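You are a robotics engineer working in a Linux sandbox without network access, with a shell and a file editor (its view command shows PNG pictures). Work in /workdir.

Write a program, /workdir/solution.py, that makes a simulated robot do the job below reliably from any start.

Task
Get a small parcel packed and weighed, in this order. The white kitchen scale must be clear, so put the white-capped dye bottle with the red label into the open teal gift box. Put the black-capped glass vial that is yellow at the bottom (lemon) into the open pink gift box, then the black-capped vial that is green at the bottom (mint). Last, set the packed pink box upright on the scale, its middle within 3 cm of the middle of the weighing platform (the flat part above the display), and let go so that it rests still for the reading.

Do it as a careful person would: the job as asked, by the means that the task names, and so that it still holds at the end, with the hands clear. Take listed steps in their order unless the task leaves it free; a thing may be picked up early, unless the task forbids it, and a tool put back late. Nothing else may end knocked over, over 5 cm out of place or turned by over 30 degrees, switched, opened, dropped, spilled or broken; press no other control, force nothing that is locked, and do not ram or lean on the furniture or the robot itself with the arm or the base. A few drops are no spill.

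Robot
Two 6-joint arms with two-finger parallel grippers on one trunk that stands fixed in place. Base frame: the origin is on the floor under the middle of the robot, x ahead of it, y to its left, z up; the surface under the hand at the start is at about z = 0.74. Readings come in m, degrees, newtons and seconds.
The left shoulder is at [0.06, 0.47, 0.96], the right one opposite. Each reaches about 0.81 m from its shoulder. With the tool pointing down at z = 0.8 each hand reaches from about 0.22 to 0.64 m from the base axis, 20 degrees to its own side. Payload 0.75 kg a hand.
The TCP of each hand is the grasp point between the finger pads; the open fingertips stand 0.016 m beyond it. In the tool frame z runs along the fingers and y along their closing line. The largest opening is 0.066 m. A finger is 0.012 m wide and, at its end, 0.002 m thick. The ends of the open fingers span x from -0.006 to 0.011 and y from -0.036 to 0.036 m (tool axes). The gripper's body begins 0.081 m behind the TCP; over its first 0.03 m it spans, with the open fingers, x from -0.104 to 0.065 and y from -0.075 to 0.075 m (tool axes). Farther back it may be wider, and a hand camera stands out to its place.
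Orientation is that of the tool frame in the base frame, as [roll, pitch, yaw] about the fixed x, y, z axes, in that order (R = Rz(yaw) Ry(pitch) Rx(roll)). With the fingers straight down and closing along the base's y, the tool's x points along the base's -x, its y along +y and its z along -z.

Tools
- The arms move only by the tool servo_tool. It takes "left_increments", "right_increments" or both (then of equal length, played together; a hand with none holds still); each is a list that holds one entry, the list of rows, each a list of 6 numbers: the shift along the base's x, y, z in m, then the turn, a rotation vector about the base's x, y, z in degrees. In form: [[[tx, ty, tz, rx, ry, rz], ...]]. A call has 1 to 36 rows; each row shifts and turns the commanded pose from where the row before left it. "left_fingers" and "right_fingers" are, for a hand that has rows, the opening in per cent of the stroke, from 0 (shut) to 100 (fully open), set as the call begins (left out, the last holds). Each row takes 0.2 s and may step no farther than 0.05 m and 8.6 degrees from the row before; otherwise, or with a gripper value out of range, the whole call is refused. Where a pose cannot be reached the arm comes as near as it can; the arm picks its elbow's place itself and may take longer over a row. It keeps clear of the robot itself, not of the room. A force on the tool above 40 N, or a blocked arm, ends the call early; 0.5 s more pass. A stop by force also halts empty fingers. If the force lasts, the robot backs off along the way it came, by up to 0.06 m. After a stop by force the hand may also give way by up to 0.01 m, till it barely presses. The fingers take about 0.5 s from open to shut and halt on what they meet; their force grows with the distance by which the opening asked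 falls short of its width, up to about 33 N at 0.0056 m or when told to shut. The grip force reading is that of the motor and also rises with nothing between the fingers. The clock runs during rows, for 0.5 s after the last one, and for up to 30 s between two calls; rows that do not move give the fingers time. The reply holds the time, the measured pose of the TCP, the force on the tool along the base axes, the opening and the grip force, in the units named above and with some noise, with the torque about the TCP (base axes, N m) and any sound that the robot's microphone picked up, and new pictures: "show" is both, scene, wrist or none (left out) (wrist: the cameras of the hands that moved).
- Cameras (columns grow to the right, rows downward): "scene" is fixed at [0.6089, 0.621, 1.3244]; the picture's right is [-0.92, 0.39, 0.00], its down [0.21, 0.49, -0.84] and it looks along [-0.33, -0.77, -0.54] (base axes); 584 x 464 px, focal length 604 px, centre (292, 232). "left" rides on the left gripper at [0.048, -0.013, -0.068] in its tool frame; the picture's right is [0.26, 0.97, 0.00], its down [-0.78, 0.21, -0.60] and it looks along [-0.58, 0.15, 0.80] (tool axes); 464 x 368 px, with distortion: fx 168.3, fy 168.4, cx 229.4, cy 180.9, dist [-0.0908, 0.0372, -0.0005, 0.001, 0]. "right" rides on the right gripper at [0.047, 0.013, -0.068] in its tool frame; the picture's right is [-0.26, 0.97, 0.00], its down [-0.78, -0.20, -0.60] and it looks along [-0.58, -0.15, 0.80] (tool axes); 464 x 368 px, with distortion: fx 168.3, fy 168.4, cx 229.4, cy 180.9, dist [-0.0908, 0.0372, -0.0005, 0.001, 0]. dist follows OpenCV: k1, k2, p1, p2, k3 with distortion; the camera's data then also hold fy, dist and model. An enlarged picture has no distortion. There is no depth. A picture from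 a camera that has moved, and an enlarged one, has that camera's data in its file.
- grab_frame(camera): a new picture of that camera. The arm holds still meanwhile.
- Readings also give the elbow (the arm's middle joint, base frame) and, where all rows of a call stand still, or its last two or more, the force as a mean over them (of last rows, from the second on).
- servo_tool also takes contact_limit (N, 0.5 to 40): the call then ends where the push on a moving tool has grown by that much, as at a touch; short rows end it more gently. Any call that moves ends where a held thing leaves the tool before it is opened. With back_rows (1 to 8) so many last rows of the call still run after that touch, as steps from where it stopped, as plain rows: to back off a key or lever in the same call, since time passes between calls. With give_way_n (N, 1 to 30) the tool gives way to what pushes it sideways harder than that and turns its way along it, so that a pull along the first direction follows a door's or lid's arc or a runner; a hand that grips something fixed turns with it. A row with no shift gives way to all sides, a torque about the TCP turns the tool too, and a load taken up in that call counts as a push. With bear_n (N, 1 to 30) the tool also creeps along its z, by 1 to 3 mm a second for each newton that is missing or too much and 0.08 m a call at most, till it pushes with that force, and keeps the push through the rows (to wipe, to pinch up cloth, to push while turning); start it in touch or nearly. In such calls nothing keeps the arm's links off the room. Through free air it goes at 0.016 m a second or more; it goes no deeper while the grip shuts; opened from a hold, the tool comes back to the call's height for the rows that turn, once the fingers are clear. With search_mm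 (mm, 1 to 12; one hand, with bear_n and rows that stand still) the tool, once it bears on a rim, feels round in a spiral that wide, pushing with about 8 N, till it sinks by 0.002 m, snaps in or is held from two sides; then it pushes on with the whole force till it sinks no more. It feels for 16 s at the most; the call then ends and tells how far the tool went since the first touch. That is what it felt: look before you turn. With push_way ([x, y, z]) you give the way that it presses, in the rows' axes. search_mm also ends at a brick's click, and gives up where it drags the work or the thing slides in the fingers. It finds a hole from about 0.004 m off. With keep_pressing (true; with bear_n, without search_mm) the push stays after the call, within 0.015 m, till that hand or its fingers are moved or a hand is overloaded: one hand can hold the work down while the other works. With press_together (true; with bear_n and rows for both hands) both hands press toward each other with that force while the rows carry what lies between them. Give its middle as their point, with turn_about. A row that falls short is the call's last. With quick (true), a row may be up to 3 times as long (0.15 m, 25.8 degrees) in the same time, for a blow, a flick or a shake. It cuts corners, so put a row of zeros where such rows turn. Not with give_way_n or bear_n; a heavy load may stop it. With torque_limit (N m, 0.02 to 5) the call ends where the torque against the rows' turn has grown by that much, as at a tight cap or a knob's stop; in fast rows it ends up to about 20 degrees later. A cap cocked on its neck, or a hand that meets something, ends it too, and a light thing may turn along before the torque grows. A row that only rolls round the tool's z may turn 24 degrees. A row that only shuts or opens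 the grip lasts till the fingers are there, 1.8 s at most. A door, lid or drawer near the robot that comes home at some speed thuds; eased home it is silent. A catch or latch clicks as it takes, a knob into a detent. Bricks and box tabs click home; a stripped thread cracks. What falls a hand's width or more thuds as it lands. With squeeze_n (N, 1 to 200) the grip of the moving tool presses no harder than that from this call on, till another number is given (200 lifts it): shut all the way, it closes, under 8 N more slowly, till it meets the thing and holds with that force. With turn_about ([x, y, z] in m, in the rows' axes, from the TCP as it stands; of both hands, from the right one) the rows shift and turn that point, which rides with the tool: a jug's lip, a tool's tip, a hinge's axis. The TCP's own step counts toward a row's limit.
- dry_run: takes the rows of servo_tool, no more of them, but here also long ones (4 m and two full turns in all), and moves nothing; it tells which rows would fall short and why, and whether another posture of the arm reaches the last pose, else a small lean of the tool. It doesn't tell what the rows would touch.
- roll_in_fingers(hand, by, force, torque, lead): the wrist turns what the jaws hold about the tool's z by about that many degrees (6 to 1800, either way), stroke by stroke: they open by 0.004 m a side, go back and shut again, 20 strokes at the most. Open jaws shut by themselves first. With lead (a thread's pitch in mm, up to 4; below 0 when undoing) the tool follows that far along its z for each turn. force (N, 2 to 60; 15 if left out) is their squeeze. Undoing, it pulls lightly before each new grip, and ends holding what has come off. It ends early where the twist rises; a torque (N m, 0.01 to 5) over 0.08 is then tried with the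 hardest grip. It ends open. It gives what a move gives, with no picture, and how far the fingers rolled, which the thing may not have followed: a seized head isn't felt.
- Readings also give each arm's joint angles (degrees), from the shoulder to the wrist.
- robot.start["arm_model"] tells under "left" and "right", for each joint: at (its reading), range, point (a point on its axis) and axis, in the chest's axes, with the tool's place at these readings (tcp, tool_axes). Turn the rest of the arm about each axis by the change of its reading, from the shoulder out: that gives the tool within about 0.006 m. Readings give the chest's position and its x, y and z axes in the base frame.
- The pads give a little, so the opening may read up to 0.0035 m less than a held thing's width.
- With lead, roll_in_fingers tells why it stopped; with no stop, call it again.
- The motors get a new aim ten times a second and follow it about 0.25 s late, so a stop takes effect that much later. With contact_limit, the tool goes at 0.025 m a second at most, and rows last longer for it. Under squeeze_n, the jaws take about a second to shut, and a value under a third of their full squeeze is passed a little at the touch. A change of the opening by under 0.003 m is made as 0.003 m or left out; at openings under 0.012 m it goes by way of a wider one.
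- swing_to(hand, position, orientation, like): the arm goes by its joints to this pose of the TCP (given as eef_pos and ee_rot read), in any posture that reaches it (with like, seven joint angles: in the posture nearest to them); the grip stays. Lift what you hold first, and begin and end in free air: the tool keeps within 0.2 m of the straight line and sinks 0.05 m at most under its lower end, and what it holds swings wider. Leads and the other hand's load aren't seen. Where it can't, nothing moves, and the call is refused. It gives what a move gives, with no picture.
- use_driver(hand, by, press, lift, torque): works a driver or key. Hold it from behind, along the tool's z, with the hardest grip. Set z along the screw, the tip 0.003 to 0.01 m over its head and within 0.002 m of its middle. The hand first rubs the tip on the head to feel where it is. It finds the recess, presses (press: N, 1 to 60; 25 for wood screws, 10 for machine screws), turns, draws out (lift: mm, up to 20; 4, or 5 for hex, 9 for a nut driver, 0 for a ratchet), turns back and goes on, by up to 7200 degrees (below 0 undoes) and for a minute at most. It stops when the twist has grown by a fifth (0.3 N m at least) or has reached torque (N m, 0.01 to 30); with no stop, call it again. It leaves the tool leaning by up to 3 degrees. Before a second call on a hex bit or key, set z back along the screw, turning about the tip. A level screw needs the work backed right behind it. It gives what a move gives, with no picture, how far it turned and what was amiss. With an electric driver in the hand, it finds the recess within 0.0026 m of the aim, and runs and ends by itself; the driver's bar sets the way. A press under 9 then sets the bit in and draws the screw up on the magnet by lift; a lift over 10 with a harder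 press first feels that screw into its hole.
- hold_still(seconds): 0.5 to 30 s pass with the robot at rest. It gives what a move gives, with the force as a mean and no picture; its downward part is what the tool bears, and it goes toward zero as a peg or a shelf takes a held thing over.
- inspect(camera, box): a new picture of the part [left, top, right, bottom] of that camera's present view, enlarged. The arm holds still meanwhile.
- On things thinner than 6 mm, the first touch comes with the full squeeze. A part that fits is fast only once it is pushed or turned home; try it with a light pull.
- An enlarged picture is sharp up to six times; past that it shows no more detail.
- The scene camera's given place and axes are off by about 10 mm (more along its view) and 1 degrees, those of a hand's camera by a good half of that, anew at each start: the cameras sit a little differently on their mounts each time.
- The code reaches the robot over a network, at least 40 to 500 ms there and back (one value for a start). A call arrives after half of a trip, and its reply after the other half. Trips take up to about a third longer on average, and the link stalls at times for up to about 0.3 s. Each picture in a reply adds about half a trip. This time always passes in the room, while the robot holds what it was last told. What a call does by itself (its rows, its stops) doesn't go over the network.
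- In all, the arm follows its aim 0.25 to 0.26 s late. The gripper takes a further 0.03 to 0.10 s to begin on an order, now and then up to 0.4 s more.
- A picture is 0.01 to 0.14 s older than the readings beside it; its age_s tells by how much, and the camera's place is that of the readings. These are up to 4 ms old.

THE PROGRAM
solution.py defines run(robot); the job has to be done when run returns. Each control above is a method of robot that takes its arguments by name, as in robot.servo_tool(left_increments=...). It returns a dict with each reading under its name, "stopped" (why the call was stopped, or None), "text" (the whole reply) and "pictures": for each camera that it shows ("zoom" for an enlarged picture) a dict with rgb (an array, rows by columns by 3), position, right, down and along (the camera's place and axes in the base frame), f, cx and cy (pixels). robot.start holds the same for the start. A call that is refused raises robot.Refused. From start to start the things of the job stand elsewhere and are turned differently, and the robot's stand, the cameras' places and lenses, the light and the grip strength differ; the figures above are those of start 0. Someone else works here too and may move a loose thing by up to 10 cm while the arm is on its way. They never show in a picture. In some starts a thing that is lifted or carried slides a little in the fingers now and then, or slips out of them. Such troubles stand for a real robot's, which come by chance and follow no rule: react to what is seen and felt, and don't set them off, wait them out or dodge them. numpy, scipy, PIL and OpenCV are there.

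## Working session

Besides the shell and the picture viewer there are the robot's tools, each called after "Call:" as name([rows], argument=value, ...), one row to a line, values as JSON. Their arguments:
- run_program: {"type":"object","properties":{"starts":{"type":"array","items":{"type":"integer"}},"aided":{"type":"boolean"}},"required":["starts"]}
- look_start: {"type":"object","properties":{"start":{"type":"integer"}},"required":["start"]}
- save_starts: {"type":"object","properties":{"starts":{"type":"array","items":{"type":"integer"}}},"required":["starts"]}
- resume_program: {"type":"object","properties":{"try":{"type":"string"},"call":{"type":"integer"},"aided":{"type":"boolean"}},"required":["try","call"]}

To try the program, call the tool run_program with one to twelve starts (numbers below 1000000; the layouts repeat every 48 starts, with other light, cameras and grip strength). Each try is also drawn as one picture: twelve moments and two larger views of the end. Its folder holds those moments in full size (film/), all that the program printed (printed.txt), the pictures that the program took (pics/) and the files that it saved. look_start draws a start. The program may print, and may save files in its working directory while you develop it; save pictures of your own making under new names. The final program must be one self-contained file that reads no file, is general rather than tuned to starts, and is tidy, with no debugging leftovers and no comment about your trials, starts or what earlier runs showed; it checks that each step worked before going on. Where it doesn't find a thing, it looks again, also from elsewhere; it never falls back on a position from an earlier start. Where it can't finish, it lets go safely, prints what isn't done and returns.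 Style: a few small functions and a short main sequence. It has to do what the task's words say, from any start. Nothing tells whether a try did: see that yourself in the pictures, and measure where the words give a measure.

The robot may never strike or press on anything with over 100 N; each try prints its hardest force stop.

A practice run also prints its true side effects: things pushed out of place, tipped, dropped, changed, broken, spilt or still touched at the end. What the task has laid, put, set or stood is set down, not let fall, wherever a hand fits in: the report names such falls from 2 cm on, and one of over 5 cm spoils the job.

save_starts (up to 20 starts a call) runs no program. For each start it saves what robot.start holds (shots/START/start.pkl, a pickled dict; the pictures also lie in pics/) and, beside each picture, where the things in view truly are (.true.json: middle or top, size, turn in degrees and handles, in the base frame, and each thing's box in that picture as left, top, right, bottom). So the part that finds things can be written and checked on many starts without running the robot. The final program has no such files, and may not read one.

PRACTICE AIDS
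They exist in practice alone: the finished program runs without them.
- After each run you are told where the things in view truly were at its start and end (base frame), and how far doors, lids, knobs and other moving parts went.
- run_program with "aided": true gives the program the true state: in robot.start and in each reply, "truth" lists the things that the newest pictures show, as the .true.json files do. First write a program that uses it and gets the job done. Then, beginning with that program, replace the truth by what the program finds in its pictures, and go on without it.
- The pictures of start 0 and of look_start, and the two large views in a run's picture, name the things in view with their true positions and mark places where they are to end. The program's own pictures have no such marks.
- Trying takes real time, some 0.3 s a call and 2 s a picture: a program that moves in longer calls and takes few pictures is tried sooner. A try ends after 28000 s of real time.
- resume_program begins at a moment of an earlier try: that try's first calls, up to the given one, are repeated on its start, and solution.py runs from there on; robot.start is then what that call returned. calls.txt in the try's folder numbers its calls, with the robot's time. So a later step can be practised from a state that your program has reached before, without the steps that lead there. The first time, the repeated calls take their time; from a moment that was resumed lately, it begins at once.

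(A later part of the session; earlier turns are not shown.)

Call:
run_program(starts=[80,85,89,91,92,93,94,95,96,97,98,99], aided=true)

```text
start 80: the program ran to its end; ended at 198 s after 142 calls; force stops 0; side effects: none; picture: runs/022_start80/film.png
truly, at the start (base frame, m): red dye bottle middle [0.358, 0.15, 0.792], turned -90.0 degrees; gift box middle [0.555, 0.188, 0.788], turned 70.0 degrees; lemon scent vial middle [0.48, 0.02, 0.768], turned -90.0 degrees; gift box middle [0.314, -0.105, 0.788], turned -60.0 degrees; mint scent vial middle [0.42, -0.23, 0.768], turned -90.0 degrees; kitchen scale pan top [0.358, 0.15, 0.758], turned -90.0 degrees; red dye lid middle [0.358, 0.15, 0.833], turned to -0.0 degrees (shut 0.0, open 165.0); bottle cap middle [0.358, 0.15, 0.823], turned -90.0 degrees; kitchen scale middle [0.34, 0.15, 0.749], turned -90.0 degrees; kitchen scale tare button middle [0.254, 0.095, 0.759], slid to -0.0 (shut 0.0, open 0.002); vial cap middle [0.48, 0.02, 0.793], turned -90.0 degrees; vial cap middle [0.42, -0.23, 0.793], turned -90.0 degrees; spare cup middle [0.53, -0.26, 0.763], turned -90.0 degrees
truly, at the end (base frame, m): red dye bottle middle [0.538, 0.189, 0.778], turned -62.0 degrees; gift box middle [0.555, 0.188, 0.788], turned 70.0 degrees; lemon scent vial middle [0.361, 0.145, 0.79], turned -147.0 degrees; gift box middle [0.356, 0.144, 0.806], turned -91.0 degrees; mint scent vial middle [0.325, 0.143, 0.79], turned -131.0 degrees; kitchen scale pan top [0.358, 0.15, 0.758], turned -90.0 degrees; vial cap middle [0.325, 0.143, 0.815], turned -131.0 degrees; vial cap middle [0.361, 0.145, 0.815], turned -147.0 degrees; kitchen scale middle [0.34, 0.15, 0.749], turned -90.0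 degrees; measuring jug middle [0.515, -0.525, 0.812], turned -90.0 degrees; kitchen scale tare button middle [0.254, 0.095, 0.759], slid to -0.0 (shut 0.0, open 0.002); spare cup middle [0.515, -0.36, 0.763], turned -90.0 degrees; spare cup middle [0.53, -0.26, 0.763], turned -90.0 degrees; red dye lid middle [0.537, 0.189, 0.819], turned to -0.0 degrees (shut 0.0, open 165.0); bottle cap middle [0.538, 0.189, 0.809], turned -62.0 degrees
truly, parts that move: red dye lid turns from 0 (shut) to 165 (open) degrees: -0 at the start, -0 to 0.3 on the way, -0 at the end; kitchen scale tare button slides from 0 (shut) to 2 (open) mm: -0 at the start, -0 to -0 on the way, -0 at the end; mould lid turns from 0 (shut) to 172 (open) degrees: -0 at the start, -0 to -0 on the way, -0 at the end
The parcel is packed and stands on the scale.

start 85: the program ran to its end; ended at 172 s after 142 calls; force stops 0; side effects: none; picture: runs/022_start85/film.png
truly, at the start (base frame, m): red dye bottle middle [0.358, 0.15, 0.792], turned -90.0 degrees; gift box middle [0.533, 0.172, 0.788], turned 93.0 degrees; lemon scent vial middle [0.48, 0.02, 0.768], turned -90.0 degrees; gift box middle [0.269, -0.086, 0.788], turned 32.0 degrees; mint scent vial middle [0.42, -0.23, 0.768], turned -90.0 degrees; kitchen scale pan top [0.358, 0.15, 0.758], turned -90.0 degrees; red dye lid middle [0.358, 0.15, 0.833], turned to -0.0 degrees (shut 0.0, open 165.0); bottle cap middle [0.358, 0.15, 0.823], turned -90.0 degrees; measuring jug middle [0.515, -0.525, 0.812], turned -90.0 degrees; kitchen scale tare button middle [0.254, 0.095, 0.759], slid to -0.0 (shut 0.0, open 0.002); kitchen scale middle [0.34, 0.15, 0.749], turned -90.0 degrees; spare cup middle [0.515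, -0.36, 0.763], turned -90.0 degrees; lamp head middle [0.754, -0.53, 1.025], turned to 0.2 degrees (shut 0.0, open 45.0); vial cap middle [0.42, -0.23, 0.793], turned -90.0 degrees; vial cap middle [0.48, 0.02, 0.793], turned -90.0 degrees; spare cup middle [0.53, -0.26, 0.763], turned -90.0 degrees
truly, at the end (base frame, m): red dye bottle middle [0.513, 0.173, 0.778], turned -41.0 degrees; gift box middle [0.533, 0.172, 0.788], turned 93.0 degrees; lemon scent vial middle [0.356, 0.17, 0.79], turned -49.0 degrees; gift box middle [0.363, 0.156, 0.806], turned 83.0 degrees; mint scent vial middle [0.358, 0.13, 0.79], turned -39.0 degrees; kitchen scale pan top [0.358, 0.15, 0.758], turned -90.0 degrees; vial cap middle [0.356, 0.17, 0.815], turned -49.0 degrees; vial cap middle [0.358, 0.13, 0.815], turned -39.0 degrees; kitchen scale middle [0.34, 0.15, 0.749], turned -90.0 degrees; kitchen scale tare button middle [0.254, 0.095, 0.759], slid to -0.0 (shut 0.0, open 0.002); measuring jug middle [0.515, -0.525, 0.812], turned -90.0 degrees; spare cup middle [0.515, -0.36, 0.763], turned -90.0 degrees; red dye lid middle [0.512, 0.173, 0.819], turned to -0.0 degrees (shut 0.0, open 165.0); bottle cap middle [0.513, 0.173, 0.809], turned -41.0 degrees; spare cup middle [0.53, -0.26, 0.763], turned -90.0 degrees
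truly, parts that move: red dye lid turns from 0 (shut) to 165 (open) degrees: -0 at the start, -0 to -0 on the way, -0 at the end; kitchen scale tare button slides from 0 (shut) to 2 (open) mm: -0 at the start, -0 to -0 on the way, -0 at the end; lamp head turns from 0 (shut) to 45 (open) degrees: 0.2 at the start, 0.2 to 0.2 on the way, 0.2 at the end; mould lid turns from 0 (shut) to 172 (open) degrees: -0 at the start, -0 to -0 on the way, -0 at the end
The parcel is packed and stands on the scale.

start 89: the program ran to its end; ended at 204 s after 143 calls; force stops 0; side effects: none; picture: runs/022_start89/film.png
truly, at the start (base frame, m): red dye bottle middle [0.358, 0.1, 0.792], turned -90.0 degrees; gift box middle [0.594, 0.109, 0.788], turned 80.0 degrees; lemon scent vial middle [0.48, -0.03, 0.768], turned -90.0 degrees; gift box middle [0.272, -0.106, 0.788], turned -105.0 degrees; mint scent vial middle [0.42, -0.28, 0.768], turned -90.0 degrees; kitchen scale pan top [0.358, 0.1, 0.758], turned -90.0 degrees; red dye lid middle [0.358, 0.1, 0.833], turned to -0.0 degrees (shut 0.0, open 165.0); bottle cap middle [0.358, 0.1, 0.823], turned -90.0 degrees; vial cap middle [0.42, -0.28, 0.793], turned -90.0 degrees; vial cap middle [0.48, -0.03, 0.793], turned -90.0 degrees; kitchen scale tare button middle [0.254, 0.045, 0.759], slid to -0.0 (shut 0.0, open 0.002); kitchen scale middle [0.34, 0.1, 0.749], turned -90.0 degrees; spare cup middle [0.53, -0.31, 0.763], turned -90.0 degrees; stir stick middle [0.59, -0.19, 0.741], turned 70.0 degrees; spare cup middle [0.515, -0.41, 0.763], turned -90.0 degrees
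truly, at the end (base frame, m): red dye bottle middle [0.59, 0.105, 0.778], turned -18.0 degrees; gift box middle [0.594, 0.109, 0.788], turned 80.0 degrees; lemon scent vial middle [0.397, 0.103, 0.79], turned -135.0 degrees; gift box middle [0.361, 0.1, 0.806], turned -175.0 degrees; mint scent vial middle [0.346, 0.096, 0.79], turned -109.0 degrees; kitchen scale pan top [0.358, 0.1, 0.758], turned -90.0 degrees; vial cap middle [0.346, 0.096, 0.815], turned -109.0 degrees; vial cap middle [0.397, 0.103, 0.815], turned -135.0 degrees; spare cup middle [0.515, -0.41, 0.763], turned -90.0 degrees; kitchen scale middle [0.34, 0.1, 0.749], turned -90.0 degrees; measuring jug middle [0.515, -0.575, 0.812], turned -90.0 degrees; spare cup middle [0.53, -0.31, 0.763], turned -90.0 degrees; kitchen scale tare button middle [0.254, 0.045, 0.759], slid to -0.0 (shut 0.0, open 0.002)
truly, parts that move: red dye lid turns from 0 (shut) to 165 (open) degrees: -0 at the start, -0 to -0 on the way, 0 at the end; kitchen scale tare button slides from 0 (shut) to 2 (open) mm: -0 at the start, -0 to -0 on the way, -0 at the end; mould lid turns from 0 (shut) to 172 (open) degrees: -0 at the start, -0 to -0 on the way, -0 at the end
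The parcel is packed and stands on the scale.

start 91: the program ran to its end; ended at 200 s after 150 calls; force stops 0; side effects: none; picture: runs/022_start91/film.png
truly, at the start (base frame, m): red dye bottle middle [0.308, 0.2, 0.792], turned -90.0 degrees; gift box middle [0.536, 0.252, 0.788], turned -13.0 degrees; lemon scent vial middle [0.43, 0.07, 0.768], turned -90.0 degrees; gift box middle [0.346, -0.074, 0.788], turned -89.0 degrees; mint scent vial middle [0.37, -0.18, 0.768], turned -90.0 degrees; kitchen scale pan top [0.308, 0.2, 0.758], turned -90.0 degrees; red dye lid middle [0.308, 0.2, 0.833], turned to -0.0 degrees (shut 0.0, open 165.0); bottle cap middle [0.308, 0.2, 0.823], turned -90.0 degrees; vial cap middle [0.37, -0.18, 0.793], turned -90.0 degrees; vial cap middle [0.43, 0.07, 0.793], turned -90.0 degrees; kitchen scale middle [0.29, 0.2, 0.749], turned -90.0 degrees; spare cup middle [0.48, -0.21, 0.763], turned -90.0 degrees; stir stick middle [0.54, -0.09, 0.741], turned 70.0 degrees; kitchen scale tare button middle [0.204, 0.145, 0.759], slid to -0.0 (shut 0.0, open 0.002); spare cup middle [0.465, -0.31, 0.763], turned -90.0 degrees; mould lid middle [0.682, -0.011, 0.774], turned to -0.0 degrees (shut 0.0, open 172.0)
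truly, at the end (base frame, m): red dye bottle middle [0.516, 0.257, 0.778], turned -51.0 degrees; gift box middle [0.536, 0.252, 0.788], turned -13.0 degrees; lemon scent vial middle [0.302, 0.205, 0.79], turned -117.0 degrees; gift box middle [0.309, 0.201, 0.806], turned -88.0 degrees; mint scent vial middle [0.344, 0.201, 0.79], turned -168.0 degrees; kitchen scale pan top [0.308, 0.2, 0.758], turned -90.0 degrees; vial cap middle [0.302, 0.205, 0.815], turned -117.0 degrees; vial cap middle [0.344, 0.201, 0.815], turned -168.0 degrees; kitchen scale middle [0.29, 0.2, 0.749], turned -90.0 degrees; kitchen scale tare button middle [0.204, 0.145, 0.759], slid to -0.0 (shut 0.0, open 0.002); measuring jug middle [0.465, -0.475, 0.812], turned -90.0 degrees; spare cup middle [0.465, -0.31, 0.763], turned -90.0 degrees; red dye lid middle [0.516, 0.257, 0.819], turned to -0.0 degrees (shut 0.0, open 165.0); bottle cap middle [0.516, 0.257, 0.809], turned -51.0 degrees; spare cup middle [0.48, -0.21, 0.763], turned -90.0 degrees
truly, parts that move: red dye lid turns from 0 (shut) to 165 (open) degrees: -0 at the start, -0 to 0.3 on the way, -0 at the end; kitchen scale tare button slides from 0 (shut) to 2 (open) mm: -0 at the start, -0 to -0 on the way, -0 at the end; mould lid turns from 0 (shut) to 172 (open) degrees: -0 at the start, -0 to -0 on the way, -0 at the end
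The parcel is packed and stands on the scale.

start 92: the program ran to its end; ended at 258 s after 170 calls; force stops 0; side effects: none; picture: runs/022_start92/film.png
truly, at the start (base frame, m): red dye bottle middle [0.408, 0.1, 0.792], turned -90.0 degrees; gift box middle [0.627, 0.128, 0.788], turned 76.0 degrees; lemon scent vial middle [0.53, -0.03, 0.768], turned -90.0 degrees; gift box middle [0.395, -0.167, 0.788], turned -66.0 degrees; mint scent vial middle [0.47, -0.28, 0.768], turned -90.0 degrees; kitchen scale pan top [0.408, 0.1, 0.758], turned -90.0 degrees; red dye lid middle [0.408, 0.1, 0.833], turned to -0.0 degrees (shut 0.0, open 165.0); bottle cap middle [0.408, 0.1, 0.823], turned -90.0 degrees; kitchen scale tare button middle [0.304, 0.045, 0.759], slid to -0.0 (shut 0.0, open 0.002); kitchen scale middle [0.39, 0.1, 0.749], turned -90.0 degrees; vial cap middle [0.47, -0.28, 0.793], turned -90.0 degrees; vial cap middle [0.53, -0.03, 0.793], turned -90.0 degrees; spare cup middle [0.58, -0.31, 0.763], turned -90.0 degrees; stir stick middle [0.64, -0.19, 0.741], turned 70.0 degrees
truly, at the end (base frame, m): red dye bottle middle [0.631, 0.123, 0.778], turned -16.0 degrees; gift box middle [0.627, 0.128, 0.788], turned 76.0 degrees; lemon scent vial middle [0.423, 0.136, 0.79], turned -64.0 degrees; gift box middle [0.405, 0.1, 0.806], turned -4.0 degrees; mint scent vial middle [0.406, 0.086, 0.79], turned -30.0 degrees; kitchen scale pan top [0.408, 0.1, 0.758], turned -90.0 degrees; vial cap middle [0.423, 0.136, 0.815], turned -64.0 degrees; vial cap middle [0.406, 0.086, 0.815], turned -30.0 degrees; spare cup middle [0.565, -0.41, 0.763], turned -90.0 degrees; kitchen scale middle [0.39, 0.1, 0.749],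 turned -90.0 degrees; measuring jug middle [0.565, -0.575, 0.812], turned -90.0 degrees
truly, parts that move: red dye lid turns from 0 (shut) to 165 (open) degrees: -0 at the start, -0 to 0.4 on the way, -0 at the end; kitchen scale tare button slides from 0 (shut) to 2 (open) mm: -0 at the start, -0 to -0 on the way, -0 at the end; mould lid turns from 0 (shut) to 172 (open) degrees: -0 at the start, -0 to -0 on the way, -0 at the end
Trying again: the lemon vial has slipped out
The parcel is packed and stands on the scale.

start 93: the program ran to its end; ended at 194 s after 138 calls; force stops 0; side effects: none; picture: runs/022_start93/film.png
truly, at the start (base frame, m): red dye bottle middle [0.408, 0.1, 0.792], turned -90.0 degrees; gift box middle [0.618, 0.106, 0.788], turned 125.0 degrees; lemon scent vial middle [0.53, -0.03, 0.768], turned -90.0 degrees; gift box middle [0.345, -0.132, 0.788], turned -84.0 degrees; mint scent vial middle [0.47, -0.28, 0.768], turned -90.0 degrees; kitchen scale pan top [0.408, 0.1, 0.758], turned -90.0 degrees; red dye lid middle [0.408, 0.1, 0.833], turned to -0.0 degrees (shut 0.0, open 165.0); bottle cap middle [0.408, 0.1, 0.823], turned -90.0 degrees; kitchen scale tare button middle [0.304, 0.045, 0.759], slid to -0.0 (shut 0.0, open 0.002); kitchen scale middle [0.39, 0.1, 0.749], turned -90.0 degrees; vial cap middle [0.53, -0.03, 0.793], turned -90.0 degrees; vial cap middle [0.47, -0.28, 0.793], turned -90.0 degrees
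truly, at the end (base frame, m): red dye bottle middle [0.62, 0.106, 0.778], turned -50.0 degrees; gift box middle [0.618, 0.106, 0.788], turned 125.0 degrees; lemon scent vial middle [0.421, 0.11, 0.79], turned 32.0 degrees; gift box middle [0.408, 0.095, 0.806], turned -5.0 degrees; mint scent vial middle [0.408, 0.07, 0.79], turned -21.0 degrees; kitchen scale pan top [0.408, 0.1, 0.758], turned -90.0 degrees; vial cap middle [0.421, 0.11, 0.815], turned 32.0 degrees; vial cap middle [0.408, 0.07, 0.815], turned -21.0 degrees; kitchen scale middle [0.39, 0.1, 0.749], turned -90.0 degrees; kitchen scale tare button middle [0.304, 0.045, 0.759], slid to -0.0 (shut 0.0, open 0.002); spare cup middle [0.565, -0.41, 0.763], turned -90.0 degrees
truly, parts that move: red dye lid turns from 0 (shut) to 165 (open) degrees: -0 at the start, -0 to -0 on the way, -0 at the end; kitchen scale tare button slides from 0 (shut) to 2 (open) mm: -0 at the start, -0 to -0 on the way, -0 at the end; mould lid turns from 0 (shut) to 172 (open) degrees: -0 at the start, -0 to -0 on the way, -0 at the end
The parcel is packed and stands on the scale.

start 94: the program ran to its end; ended at 199 s after 144 calls; force stops 0; side effects: none; picture: runs/022_start94/film.png
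truly, at the start (base frame, m): red dye bottle middle [0.308, 0.1, 0.792], turned -90.0 degrees; gift box middle [0.521, 0.107, 0.788], turned 169.0 degrees; lemon scent vial middle [0.43, -0.03, 0.768], turned -90.0 degrees; gift box middle [0.291, -0.113, 0.788], turned 46.0 degrees; mint scent vial middle [0.37, -0.28, 0.768], turned -90.0 degrees; kitchen scale pan top [0.308, 0.1, 0.758], turned -90.0 degrees; red dye lid middle [0.308, 0.1, 0.833], turned to -0.0 degrees (shut 0.0, open 165.0); bottle cap middle [0.308, 0.1, 0.823], turned -90.0 degrees; kitchen scale middle [0.29, 0.1, 0.749], turned -90.0 degrees; vial cap middle [0.37, -0.28, 0.793], turned -90.0 degrees; vial cap middle [0.43, -0.03, 0.793], turned -90.0 degrees; kitchen scale tare button middle [0.204, 0.045, 0.759], slid to -0.0 (shut 0.0, open 0.002); spare cup middle [0.48, -0.31, 0.763], turned -90.0 degrees; stir stick middle [0.54, -0.19, 0.741], turned 70.0 degrees; spare cup middle [0.465, -0.41, 0.763], turned -90.0 degrees
truly, at the end (base frame, m): red dye bottle middle [0.5, 0.109, 0.778], turned -38.0 degrees; gift box middle [0.521, 0.107, 0.788], turned 169.0 degrees; lemon scent vial middle [0.325, 0.095, 0.79], turned -130.0 degrees; gift box middle [0.307, 0.093, 0.806], turned 6.0 degrees; mint scent vial middle [0.285, 0.09, 0.79], turned -118.0 degrees; kitchen scale pan top [0.308, 0.1, 0.758], turned -90.0 degrees; vial cap middle [0.285, 0.09, 0.815], turned -118.0 degrees; spare cup middle [0.465, -0.41, 0.763], turned -90.0 degrees; vial cap middle [0.325, 0.095, 0.815], turned -130.0 degrees; measuring jug middle [0.465, -0.575, 0.812], turned -90.0 degrees; spare cup middle [0.48, -0.31, 0.763], turned -90.0 degrees; kitchen scale middle [0.29, 0.1, 0.749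], turned -90.0 degrees; kitchen scale tare button middle [0.204, 0.045, 0.759], slid to -0.0 (shut 0.0, open 0.002)
truly, parts that move: red dye lid turns from 0 (shut) to 165 (open) degrees: -0 at the start, -0 to -0 on the way, -0 at the end; kitchen scale tare button slides from 0 (shut) to 2 (open) mm: -0 at the start, -0 to -0 on the way, -0 at the end; mould lid turns from 0 (shut) to 172 (open) degrees: -0 at the start, -0 to -0 on the way, -0 at the end
The parcel is packed and stands on the scale.

start 95: the program ran to its end; ended at 167 s after 138 calls; force stops 0; side effects: none; picture: runs/022_start95/film.png
truly, at the start (base frame, m): red dye bottle middle [0.358, 0.15, 0.792], turned -90.0 degrees; gift box middle [0.565, 0.183, 0.788], turned 153.0 degrees; lemon scent vial middle [0.48, 0.02, 0.768], turned -90.0 degrees; gift box middle [0.28, -0.102, 0.788], turned -110.0 degrees; mint scent vial middle [0.42, -0.23, 0.768], turned -90.0 degrees; kitchen scale pan top [0.358, 0.15, 0.758], turned -90.0 degrees; vial cap middle [0.42, -0.23, 0.793], turned -90.0 degrees; red dye lid middle [0.358, 0.15, 0.833], turned to -0.0 degrees (shut 0.0, open 165.0); bottle cap middle [0.358, 0.15, 0.823], turned -90.0 degrees; vial cap middle [0.48, 0.02, 0.793], turned -90.0 degrees; kitchen scale tare button middle [0.254, 0.095, 0.759], slid to -0.0 (shut 0.0, open 0.002); kitchen scale middle [0.34, 0.15, 0.749], turned -90.0 degrees; spare cup middle [0.53, -0.26, 0.763], turned -90.0 degrees; stir stick middle [0.59, -0.14, 0.741], turned 70.0 degrees; spare cup middle [0.515, -0.36, 0.763], turned -90.0 degrees
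truly, at the end (base frame, m): red dye bottle middle [0.552, 0.189, 0.778], turned -70.0 degrees; gift box middle [0.565, 0.183, 0.788], turned 153.0 degrees; lemon scent vial middle [0.354, 0.161, 0.79], turned -140.0 degrees; gift box middle [0.363, 0.155, 0.806], turned -100.0 degrees; mint scent vial middle [0.364, 0.135, 0.79], turned -28.0 degrees; kitchen scale pan top [0.358, 0.15, 0.758], turned -90.0 degrees; vial cap middle [0.354, 0.161, 0.815], turned -140.0 degrees; vial cap middle [0.364, 0.135, 0.815], turned -28.0 degrees; kitchen scale middle [0.34, 0.15, 0.749], turned -90.0 degrees; kitchen scale tare button middle [0.254, 0.095, 0.759], slid to -0.0 (shut 0.0, open 0.002); measuring jug middle [0.515, -0.525, 0.812], turned -90.0 degrees; spare cup middle [0.515, -0.36, 0.763], turned -90.0 degrees; spare cup middle [0.53, -0.26, 0.763], turned -90.0 degrees; red dye lid middle [0.552, 0.189, 0.819], turned to -0.0 degrees (shut 0.0, open 165.0); bottle cap middle [0.552, 0.189, 0.809], turned -70.0 degrees
truly, parts that move: red dye lid turns from 0 (shut) to 165 (open) degrees: -0 at the start, -0 to 0.3 on the way, -0 at the end; kitchen scale tare button slides from 0 (shut) to 2 (open) mm: -0 at the start, -0 to -0 on the way, -0 at the end; mould lid turns from 0 (shut) to 172 (open) degrees: -0 at the start, -0 to -0 on the way, -0 at the end
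The parcel is packed and stands on the scale.

start 96: the program ran to its end; ended at 184 s after 136 calls; force stops 0; side effects: none; picture: runs/022_start96/film.png
truly, at the start (base frame, m): red dye bottle middle [0.358, 0.15, 0.792], turned -90.0 degrees; gift box middle [0.58, 0.144, 0.788], turned -103.0 degrees; lemon scent vial middle [0.48, 0.02, 0.768], turned -90.0 degrees; gift box middle [0.34, -0.099, 0.788], turned 73.0 degrees; mint scent vial middle [0.42, -0.23, 0.768], turned -90.0 degrees; kitchen scale pan top [0.358, 0.15, 0.758], turned -90.0 degrees; red dye lid middle [0.358, 0.15, 0.833], turned to -0.0 degrees (shut 0.0, open 165.0); bottle cap middle [0.358, 0.15, 0.823], turned -90.0 degrees; vial cap middle [0.42, -0.23, 0.793], turned -90.0 degrees; vial cap middle [0.48, 0.02, 0.793], turned -90.0 degrees; kitchen scale middle [0.34, 0.15, 0.749], turned -90.0 degrees; kitchen scale tare button middle [0.254, 0.095, 0.759], slid to -0.0 (shut 0.0, open 0.002); spare cup middle [0.53, -0.26, 0.763], turned -90.0 degrees; stir stick middle [0.59, -0.14, 0.741], turned 70.0 degrees; spare cup middle [0.515, -0.36, 0.763], turned -90.0 degrees
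truly, at the end (base frame, m): red dye bottle middle [0.568, 0.147, 0.778], turned -90.0 degrees; gift box middle [0.58, 0.144, 0.788], turned -103.0 degrees; lemon scent vial middle [0.356, 0.153, 0.79], turned -140.0 degrees; gift box middle [0.36, 0.148, 0.806], turned 94.0 degrees; mint scent vial middle [0.357, 0.116, 0.79], turned 23.0 degrees; kitchen scale pan top [0.358, 0.15, 0.758], turned -90.0 degrees; vial cap middle [0.356, 0.153, 0.815], turned -140.0 degrees; vial cap middle [0.357, 0.116, 0.815], turned 23.0 degrees; kitchen scale middle [0.34, 0.15, 0.749], turned -90.0 degrees; measuring jug middle [0.515, -0.525, 0.812], turned -90.0 degrees; kitchen scale tare button middle [0.254, 0.095, 0.759], slid to -0.0 (shut 0.0, open 0.002); spare cup middle [0.515, -0.36, 0.763], turned -90.0 degrees; spare cup middle [0.53, -0.26, 0.763], turned -90.0 degrees
truly, parts that move: red dye lid turns from 0 (shut) to 165 (open) degrees: -0 at the start, -0 to -0 on the way, -0 at the end; kitchen scale tare button slides from 0 (shut) to 2 (open) mm: -0 at the start, -0 to -0 on the way, -0 at the end; mould lid turns from 0 (shut) to 172 (open) degrees: -0 at the start, -0 to -0 on the way, -0 at the end
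The parcel is packed and stands on the scale.

start 97: the program ran to its end; ended at 195 s after 139 calls; force stops 0; side effects: none; picture: runs/022_start97/film.png
truly, at the start (base frame, m): red dye bottle middle [0.358, 0.15, 0.792], turned -90.0 degrees; gift box middle [0.561, 0.242, 0.788], turned -14.0 degrees; lemon scent vial middle [0.48, 0.02, 0.768], turned -90.0 degrees; gift box middle [0.331, -0.12, 0.788], turned -96.0 degrees; mint scent vial middle [0.42, -0.23, 0.768], turned -90.0 degrees; kitchen scale pan top [0.358, 0.15, 0.758], turned -90.0 degrees; red dye lid middle [0.358, 0.15, 0.833], turned to -0.0 degrees (shut 0.0, open 165.0); bottle cap middle [0.358, 0.15, 0.823], turned -90.0 degrees; kitchen scale middle [0.34, 0.15, 0.749], turned -90.0 degrees; kitchen scale tare button middle [0.254, 0.095, 0.759], slid to -0.0 (shut 0.0, open 0.002); vial cap middle [0.48, 0.02, 0.793], turned -90.0 degrees; vial cap middle [0.42, -0.23, 0.793], turned -90.0 degrees
truly, at the end (base frame, m): gift box middle [0.561, 0.242, 0.788], turned -14.0 degrees; lemon scent vial middle [0.336, 0.145, 0.79], turned 38.0 degrees; gift box middle [0.367, 0.139, 0.806], turned -7.0 degrees; mint scent vial middle [0.383, 0.135, 0.79], turned 99.0 degrees; kitchen scale pan top [0.358, 0.15, 0.758], turned -90.0 degrees; vial cap middle [0.336, 0.145, 0.815], turned 38.0 degrees; vial cap middle [0.383, 0.135, 0.815], turned 99.0 degrees; kitchen scale middle [0.34, 0.15, 0.749], turned -90.0 degrees; kitchen scale tare button middle [0.254, 0.095, 0.759], slid to -0.0 (shut 0.0, open 0.002); measuring jug middle [0.515, -0.525, 0.812], turned -90.0 degrees; spare cup middle [0.515, -0.36, 0.763], turned -90.0 degrees; red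 dye lid middle [0.54, 0.244, 0.819], turned to -0.0 degrees (shut 0.0, open 165.0); bottle cap middle [0.54, 0.244, 0.809], turned -60.0 degrees; spare cup middle [0.53, -0.26, 0.763], turned -90.0 degrees
truly, parts that move: red dye lid turns from 0 (shut) to 165 (open) degrees: -0 at the start, -0 to 0.1 on the way, -0 at the end; kitchen scale tare button slides from 0 (shut) to 2 (open) mm: -0 at the start, -0 to -0 on the way, -0 at the end; mould lid turns from 0 (shut) to 172 (open) degrees: -0 at the start, -0 to -0 on the way, -0 at the end
The parcel is packed and stands on the scale.

start 98: the program ran to its end; ended at 199 s after 136 calls; force stops 0; side effects: none; picture: runs/022_start98/film.png
truly, at the start (base frame, m): red dye bottle middle [0.358, 0.15, 0.792], turned -90.0 degrees; gift box middle [0.538, 0.247, 0.788], turned 1.0 degrees; lemon scent vial middle [0.48, 0.02, 0.768], turned -90.0 degrees; gift box middle [0.292, -0.126, 0.788], turned 102.0 degrees; mint scent vial middle [0.42, -0.23, 0.768], turned -90.0 degrees; kitchen scale pan top [0.358, 0.15, 0.758], turned -90.0 degrees; red dye lid middle [0.358, 0.15, 0.833], turned to -0.0 degrees (shut 0.0, open 165.0); bottle cap middle [0.358, 0.15, 0.823], turned -90.0 degrees; kitchen scale middle [0.34, 0.15, 0.749], turned -90.0 degrees; kitchen scale tare button middle [0.254, 0.095, 0.759], slid to -0.0 (shut 0.0, open 0.002); vial cap middle [0.42, -0.23, 0.793], turned -90.0 degrees; vial cap middle [0.48, 0.02, 0.793], turned -90.0 degrees; spare cup middle [0.53, -0.26, 0.763], turned -90.0 degrees; stir stick middle [0.59, -0.14, 0.741], turned 70.0 degrees; spare cup middle [0.515, -0.36, 0.763], turned -90.0 degrees
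truly, at the end (base frame, m): gift box middle [0.538, 0.247, 0.788], turned 1.0 degrees; lemon scent vial middle [0.351, 0.129, 0.79], turned -40.0 degrees; gift box middle [0.356, 0.138, 0.806], turned 170.0 degrees; mint scent vial middle [0.364, 0.163, 0.79], turned -31.0 degrees; kitchen scale pan top [0.358, 0.15, 0.758], turned -90.0 degrees; vial cap middle [0.364, 0.163, 0.815], turned -31.0 degrees; vial cap middle [0.351, 0.129, 0.815], turned -40.0 degrees; kitchen scale middle [0.34, 0.15, 0.749], turned -90.0 degrees; red dye lid middle [0.513, 0.245, 0.819], turned to -0.0 degrees (shut 0.0, open 165.0); bottle cap middle [0.513, 0.246, 0.809], turned -40.0 degrees; kitchen scale tare button middle [0.254, 0.095, 0.759], slid to -0.0 (shut 0.0, open 0.002); measuring jug middle [0.515, -0.525, 0.812], turned -90.0 degrees; spare cup middle [0.515, -0.36, 0.763], turned -90.0 degrees; spare cup middle [0.53, -0.26, 0.763], turned -90.0 degrees
truly, parts that move: red dye lid turns from 0 (shut) to 165 (open) degrees: -0 at the start, -0 to -0 on the way, -0 at the end; kitchen scale tare button slides from 0 (shut) to 2 (open) mm: -0 at the start, -0 to -0 on the way, -0 at the end; mould lid turns from 0 (shut) to 172 (open) degrees: -0 at the start, -0 to -0 on the way, -0 at the end
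The parcel is packed and stands on the scale.

start 99: the program ran to its end; ended at 192 s after 139 calls; force stops 0; side effects: none; picture: runs/022_start99/film.png
truly, at the start (base frame, m): red dye bottle middle [0.358, 0.15, 0.792], turned -90.0 degrees; gift box middle [0.55, 0.212, 0.788], turned -15.0 degrees; lemon scent vial middle [0.48, 0.02, 0.768], turned -90.0 degrees; gift box middle [0.329, -0.024, 0.788], turned -8.0 degrees; mint scent vial middle [0.42, -0.23, 0.768], turned -90.0 degrees; kitchen scale pan top [0.358, 0.15, 0.758], turned -90.0 degrees; red dye lid middle [0.358, 0.15, 0.833], turned to -0.0 degrees (shut 0.0, open 165.0); bottle cap middle [0.358, 0.15, 0.823], turned -90.0 degrees; kitchen scale middle [0.34, 0.15, 0.749], turned -90.0 degrees; kitchen scale tare button middle [0.254, 0.095, 0.759], slid to -0.0 (shut 0.0, open 0.002); vial cap middle [0.48, 0.02, 0.793], turned -90.0 degrees; vial cap middle [0.42, -0.23, 0.793], turned -90.0 degrees; spare cup middle [0.53, -0.26, 0.763], turned -90.0 degrees
truly, at the end (base frame, m): red dye bottle middle [0.528, 0.218, 0.778], turned -60.0 degrees; gift box middle [0.55, 0.212, 0.788], turned -15.0 degrees; lemon scent vial middle [0.36, 0.152, 0.79], turned -123.0 degrees; gift box middle [0.358, 0.148, 0.806], turned 2.0 degrees; mint scent vial middle [0.357, 0.115, 0.79], turned -39.0 degrees; kitchen scale pan top [0.358, 0.15, 0.758], turned -90.0 degrees; vial cap middle [0.36, 0.152, 0.815], turned -123.0 degrees; vial cap middle [0.357, 0.115, 0.815], turned -39.0 degrees; kitchen scale middle [0.34, 0.15, 0.749], turned -90.0 degrees; measuring jug middle [0.515, -0.525, 0.812], turned -90.0 degrees; kitchen scale tare button middle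 [0.254, 0.095, 0.759], slid to -0.0 (shut 0.0, open 0.002); spare cup middle [0.515, -0.36, 0.763], turned -90.0 degrees; red dye lid middle [0.528, 0.217, 0.819], turned to 0.0 degrees (shut 0.0, open 165.0); bottle cap middle [0.528, 0.218, 0.809], turned -60.0 degrees; spare cup middle [0.53, -0.26, 0.763], turned -90.0 degrees
truly, parts that move: red dye lid turns from 0 (shut) to 165 (open) degrees: -0 at the start, -0 to 0.1 on the way, 0 at the end; kitchen scale tare button slides from 0 (shut) to 2 (open) mm: -0 at the start, -0 to -0 on the way, -0 at the end; mould lid turns from 0 (shut) to 172 (open) degrees: -0 at the start, -0 to -0 on the way, -0 at the end
The parcel is packed and stands on the scale.
```

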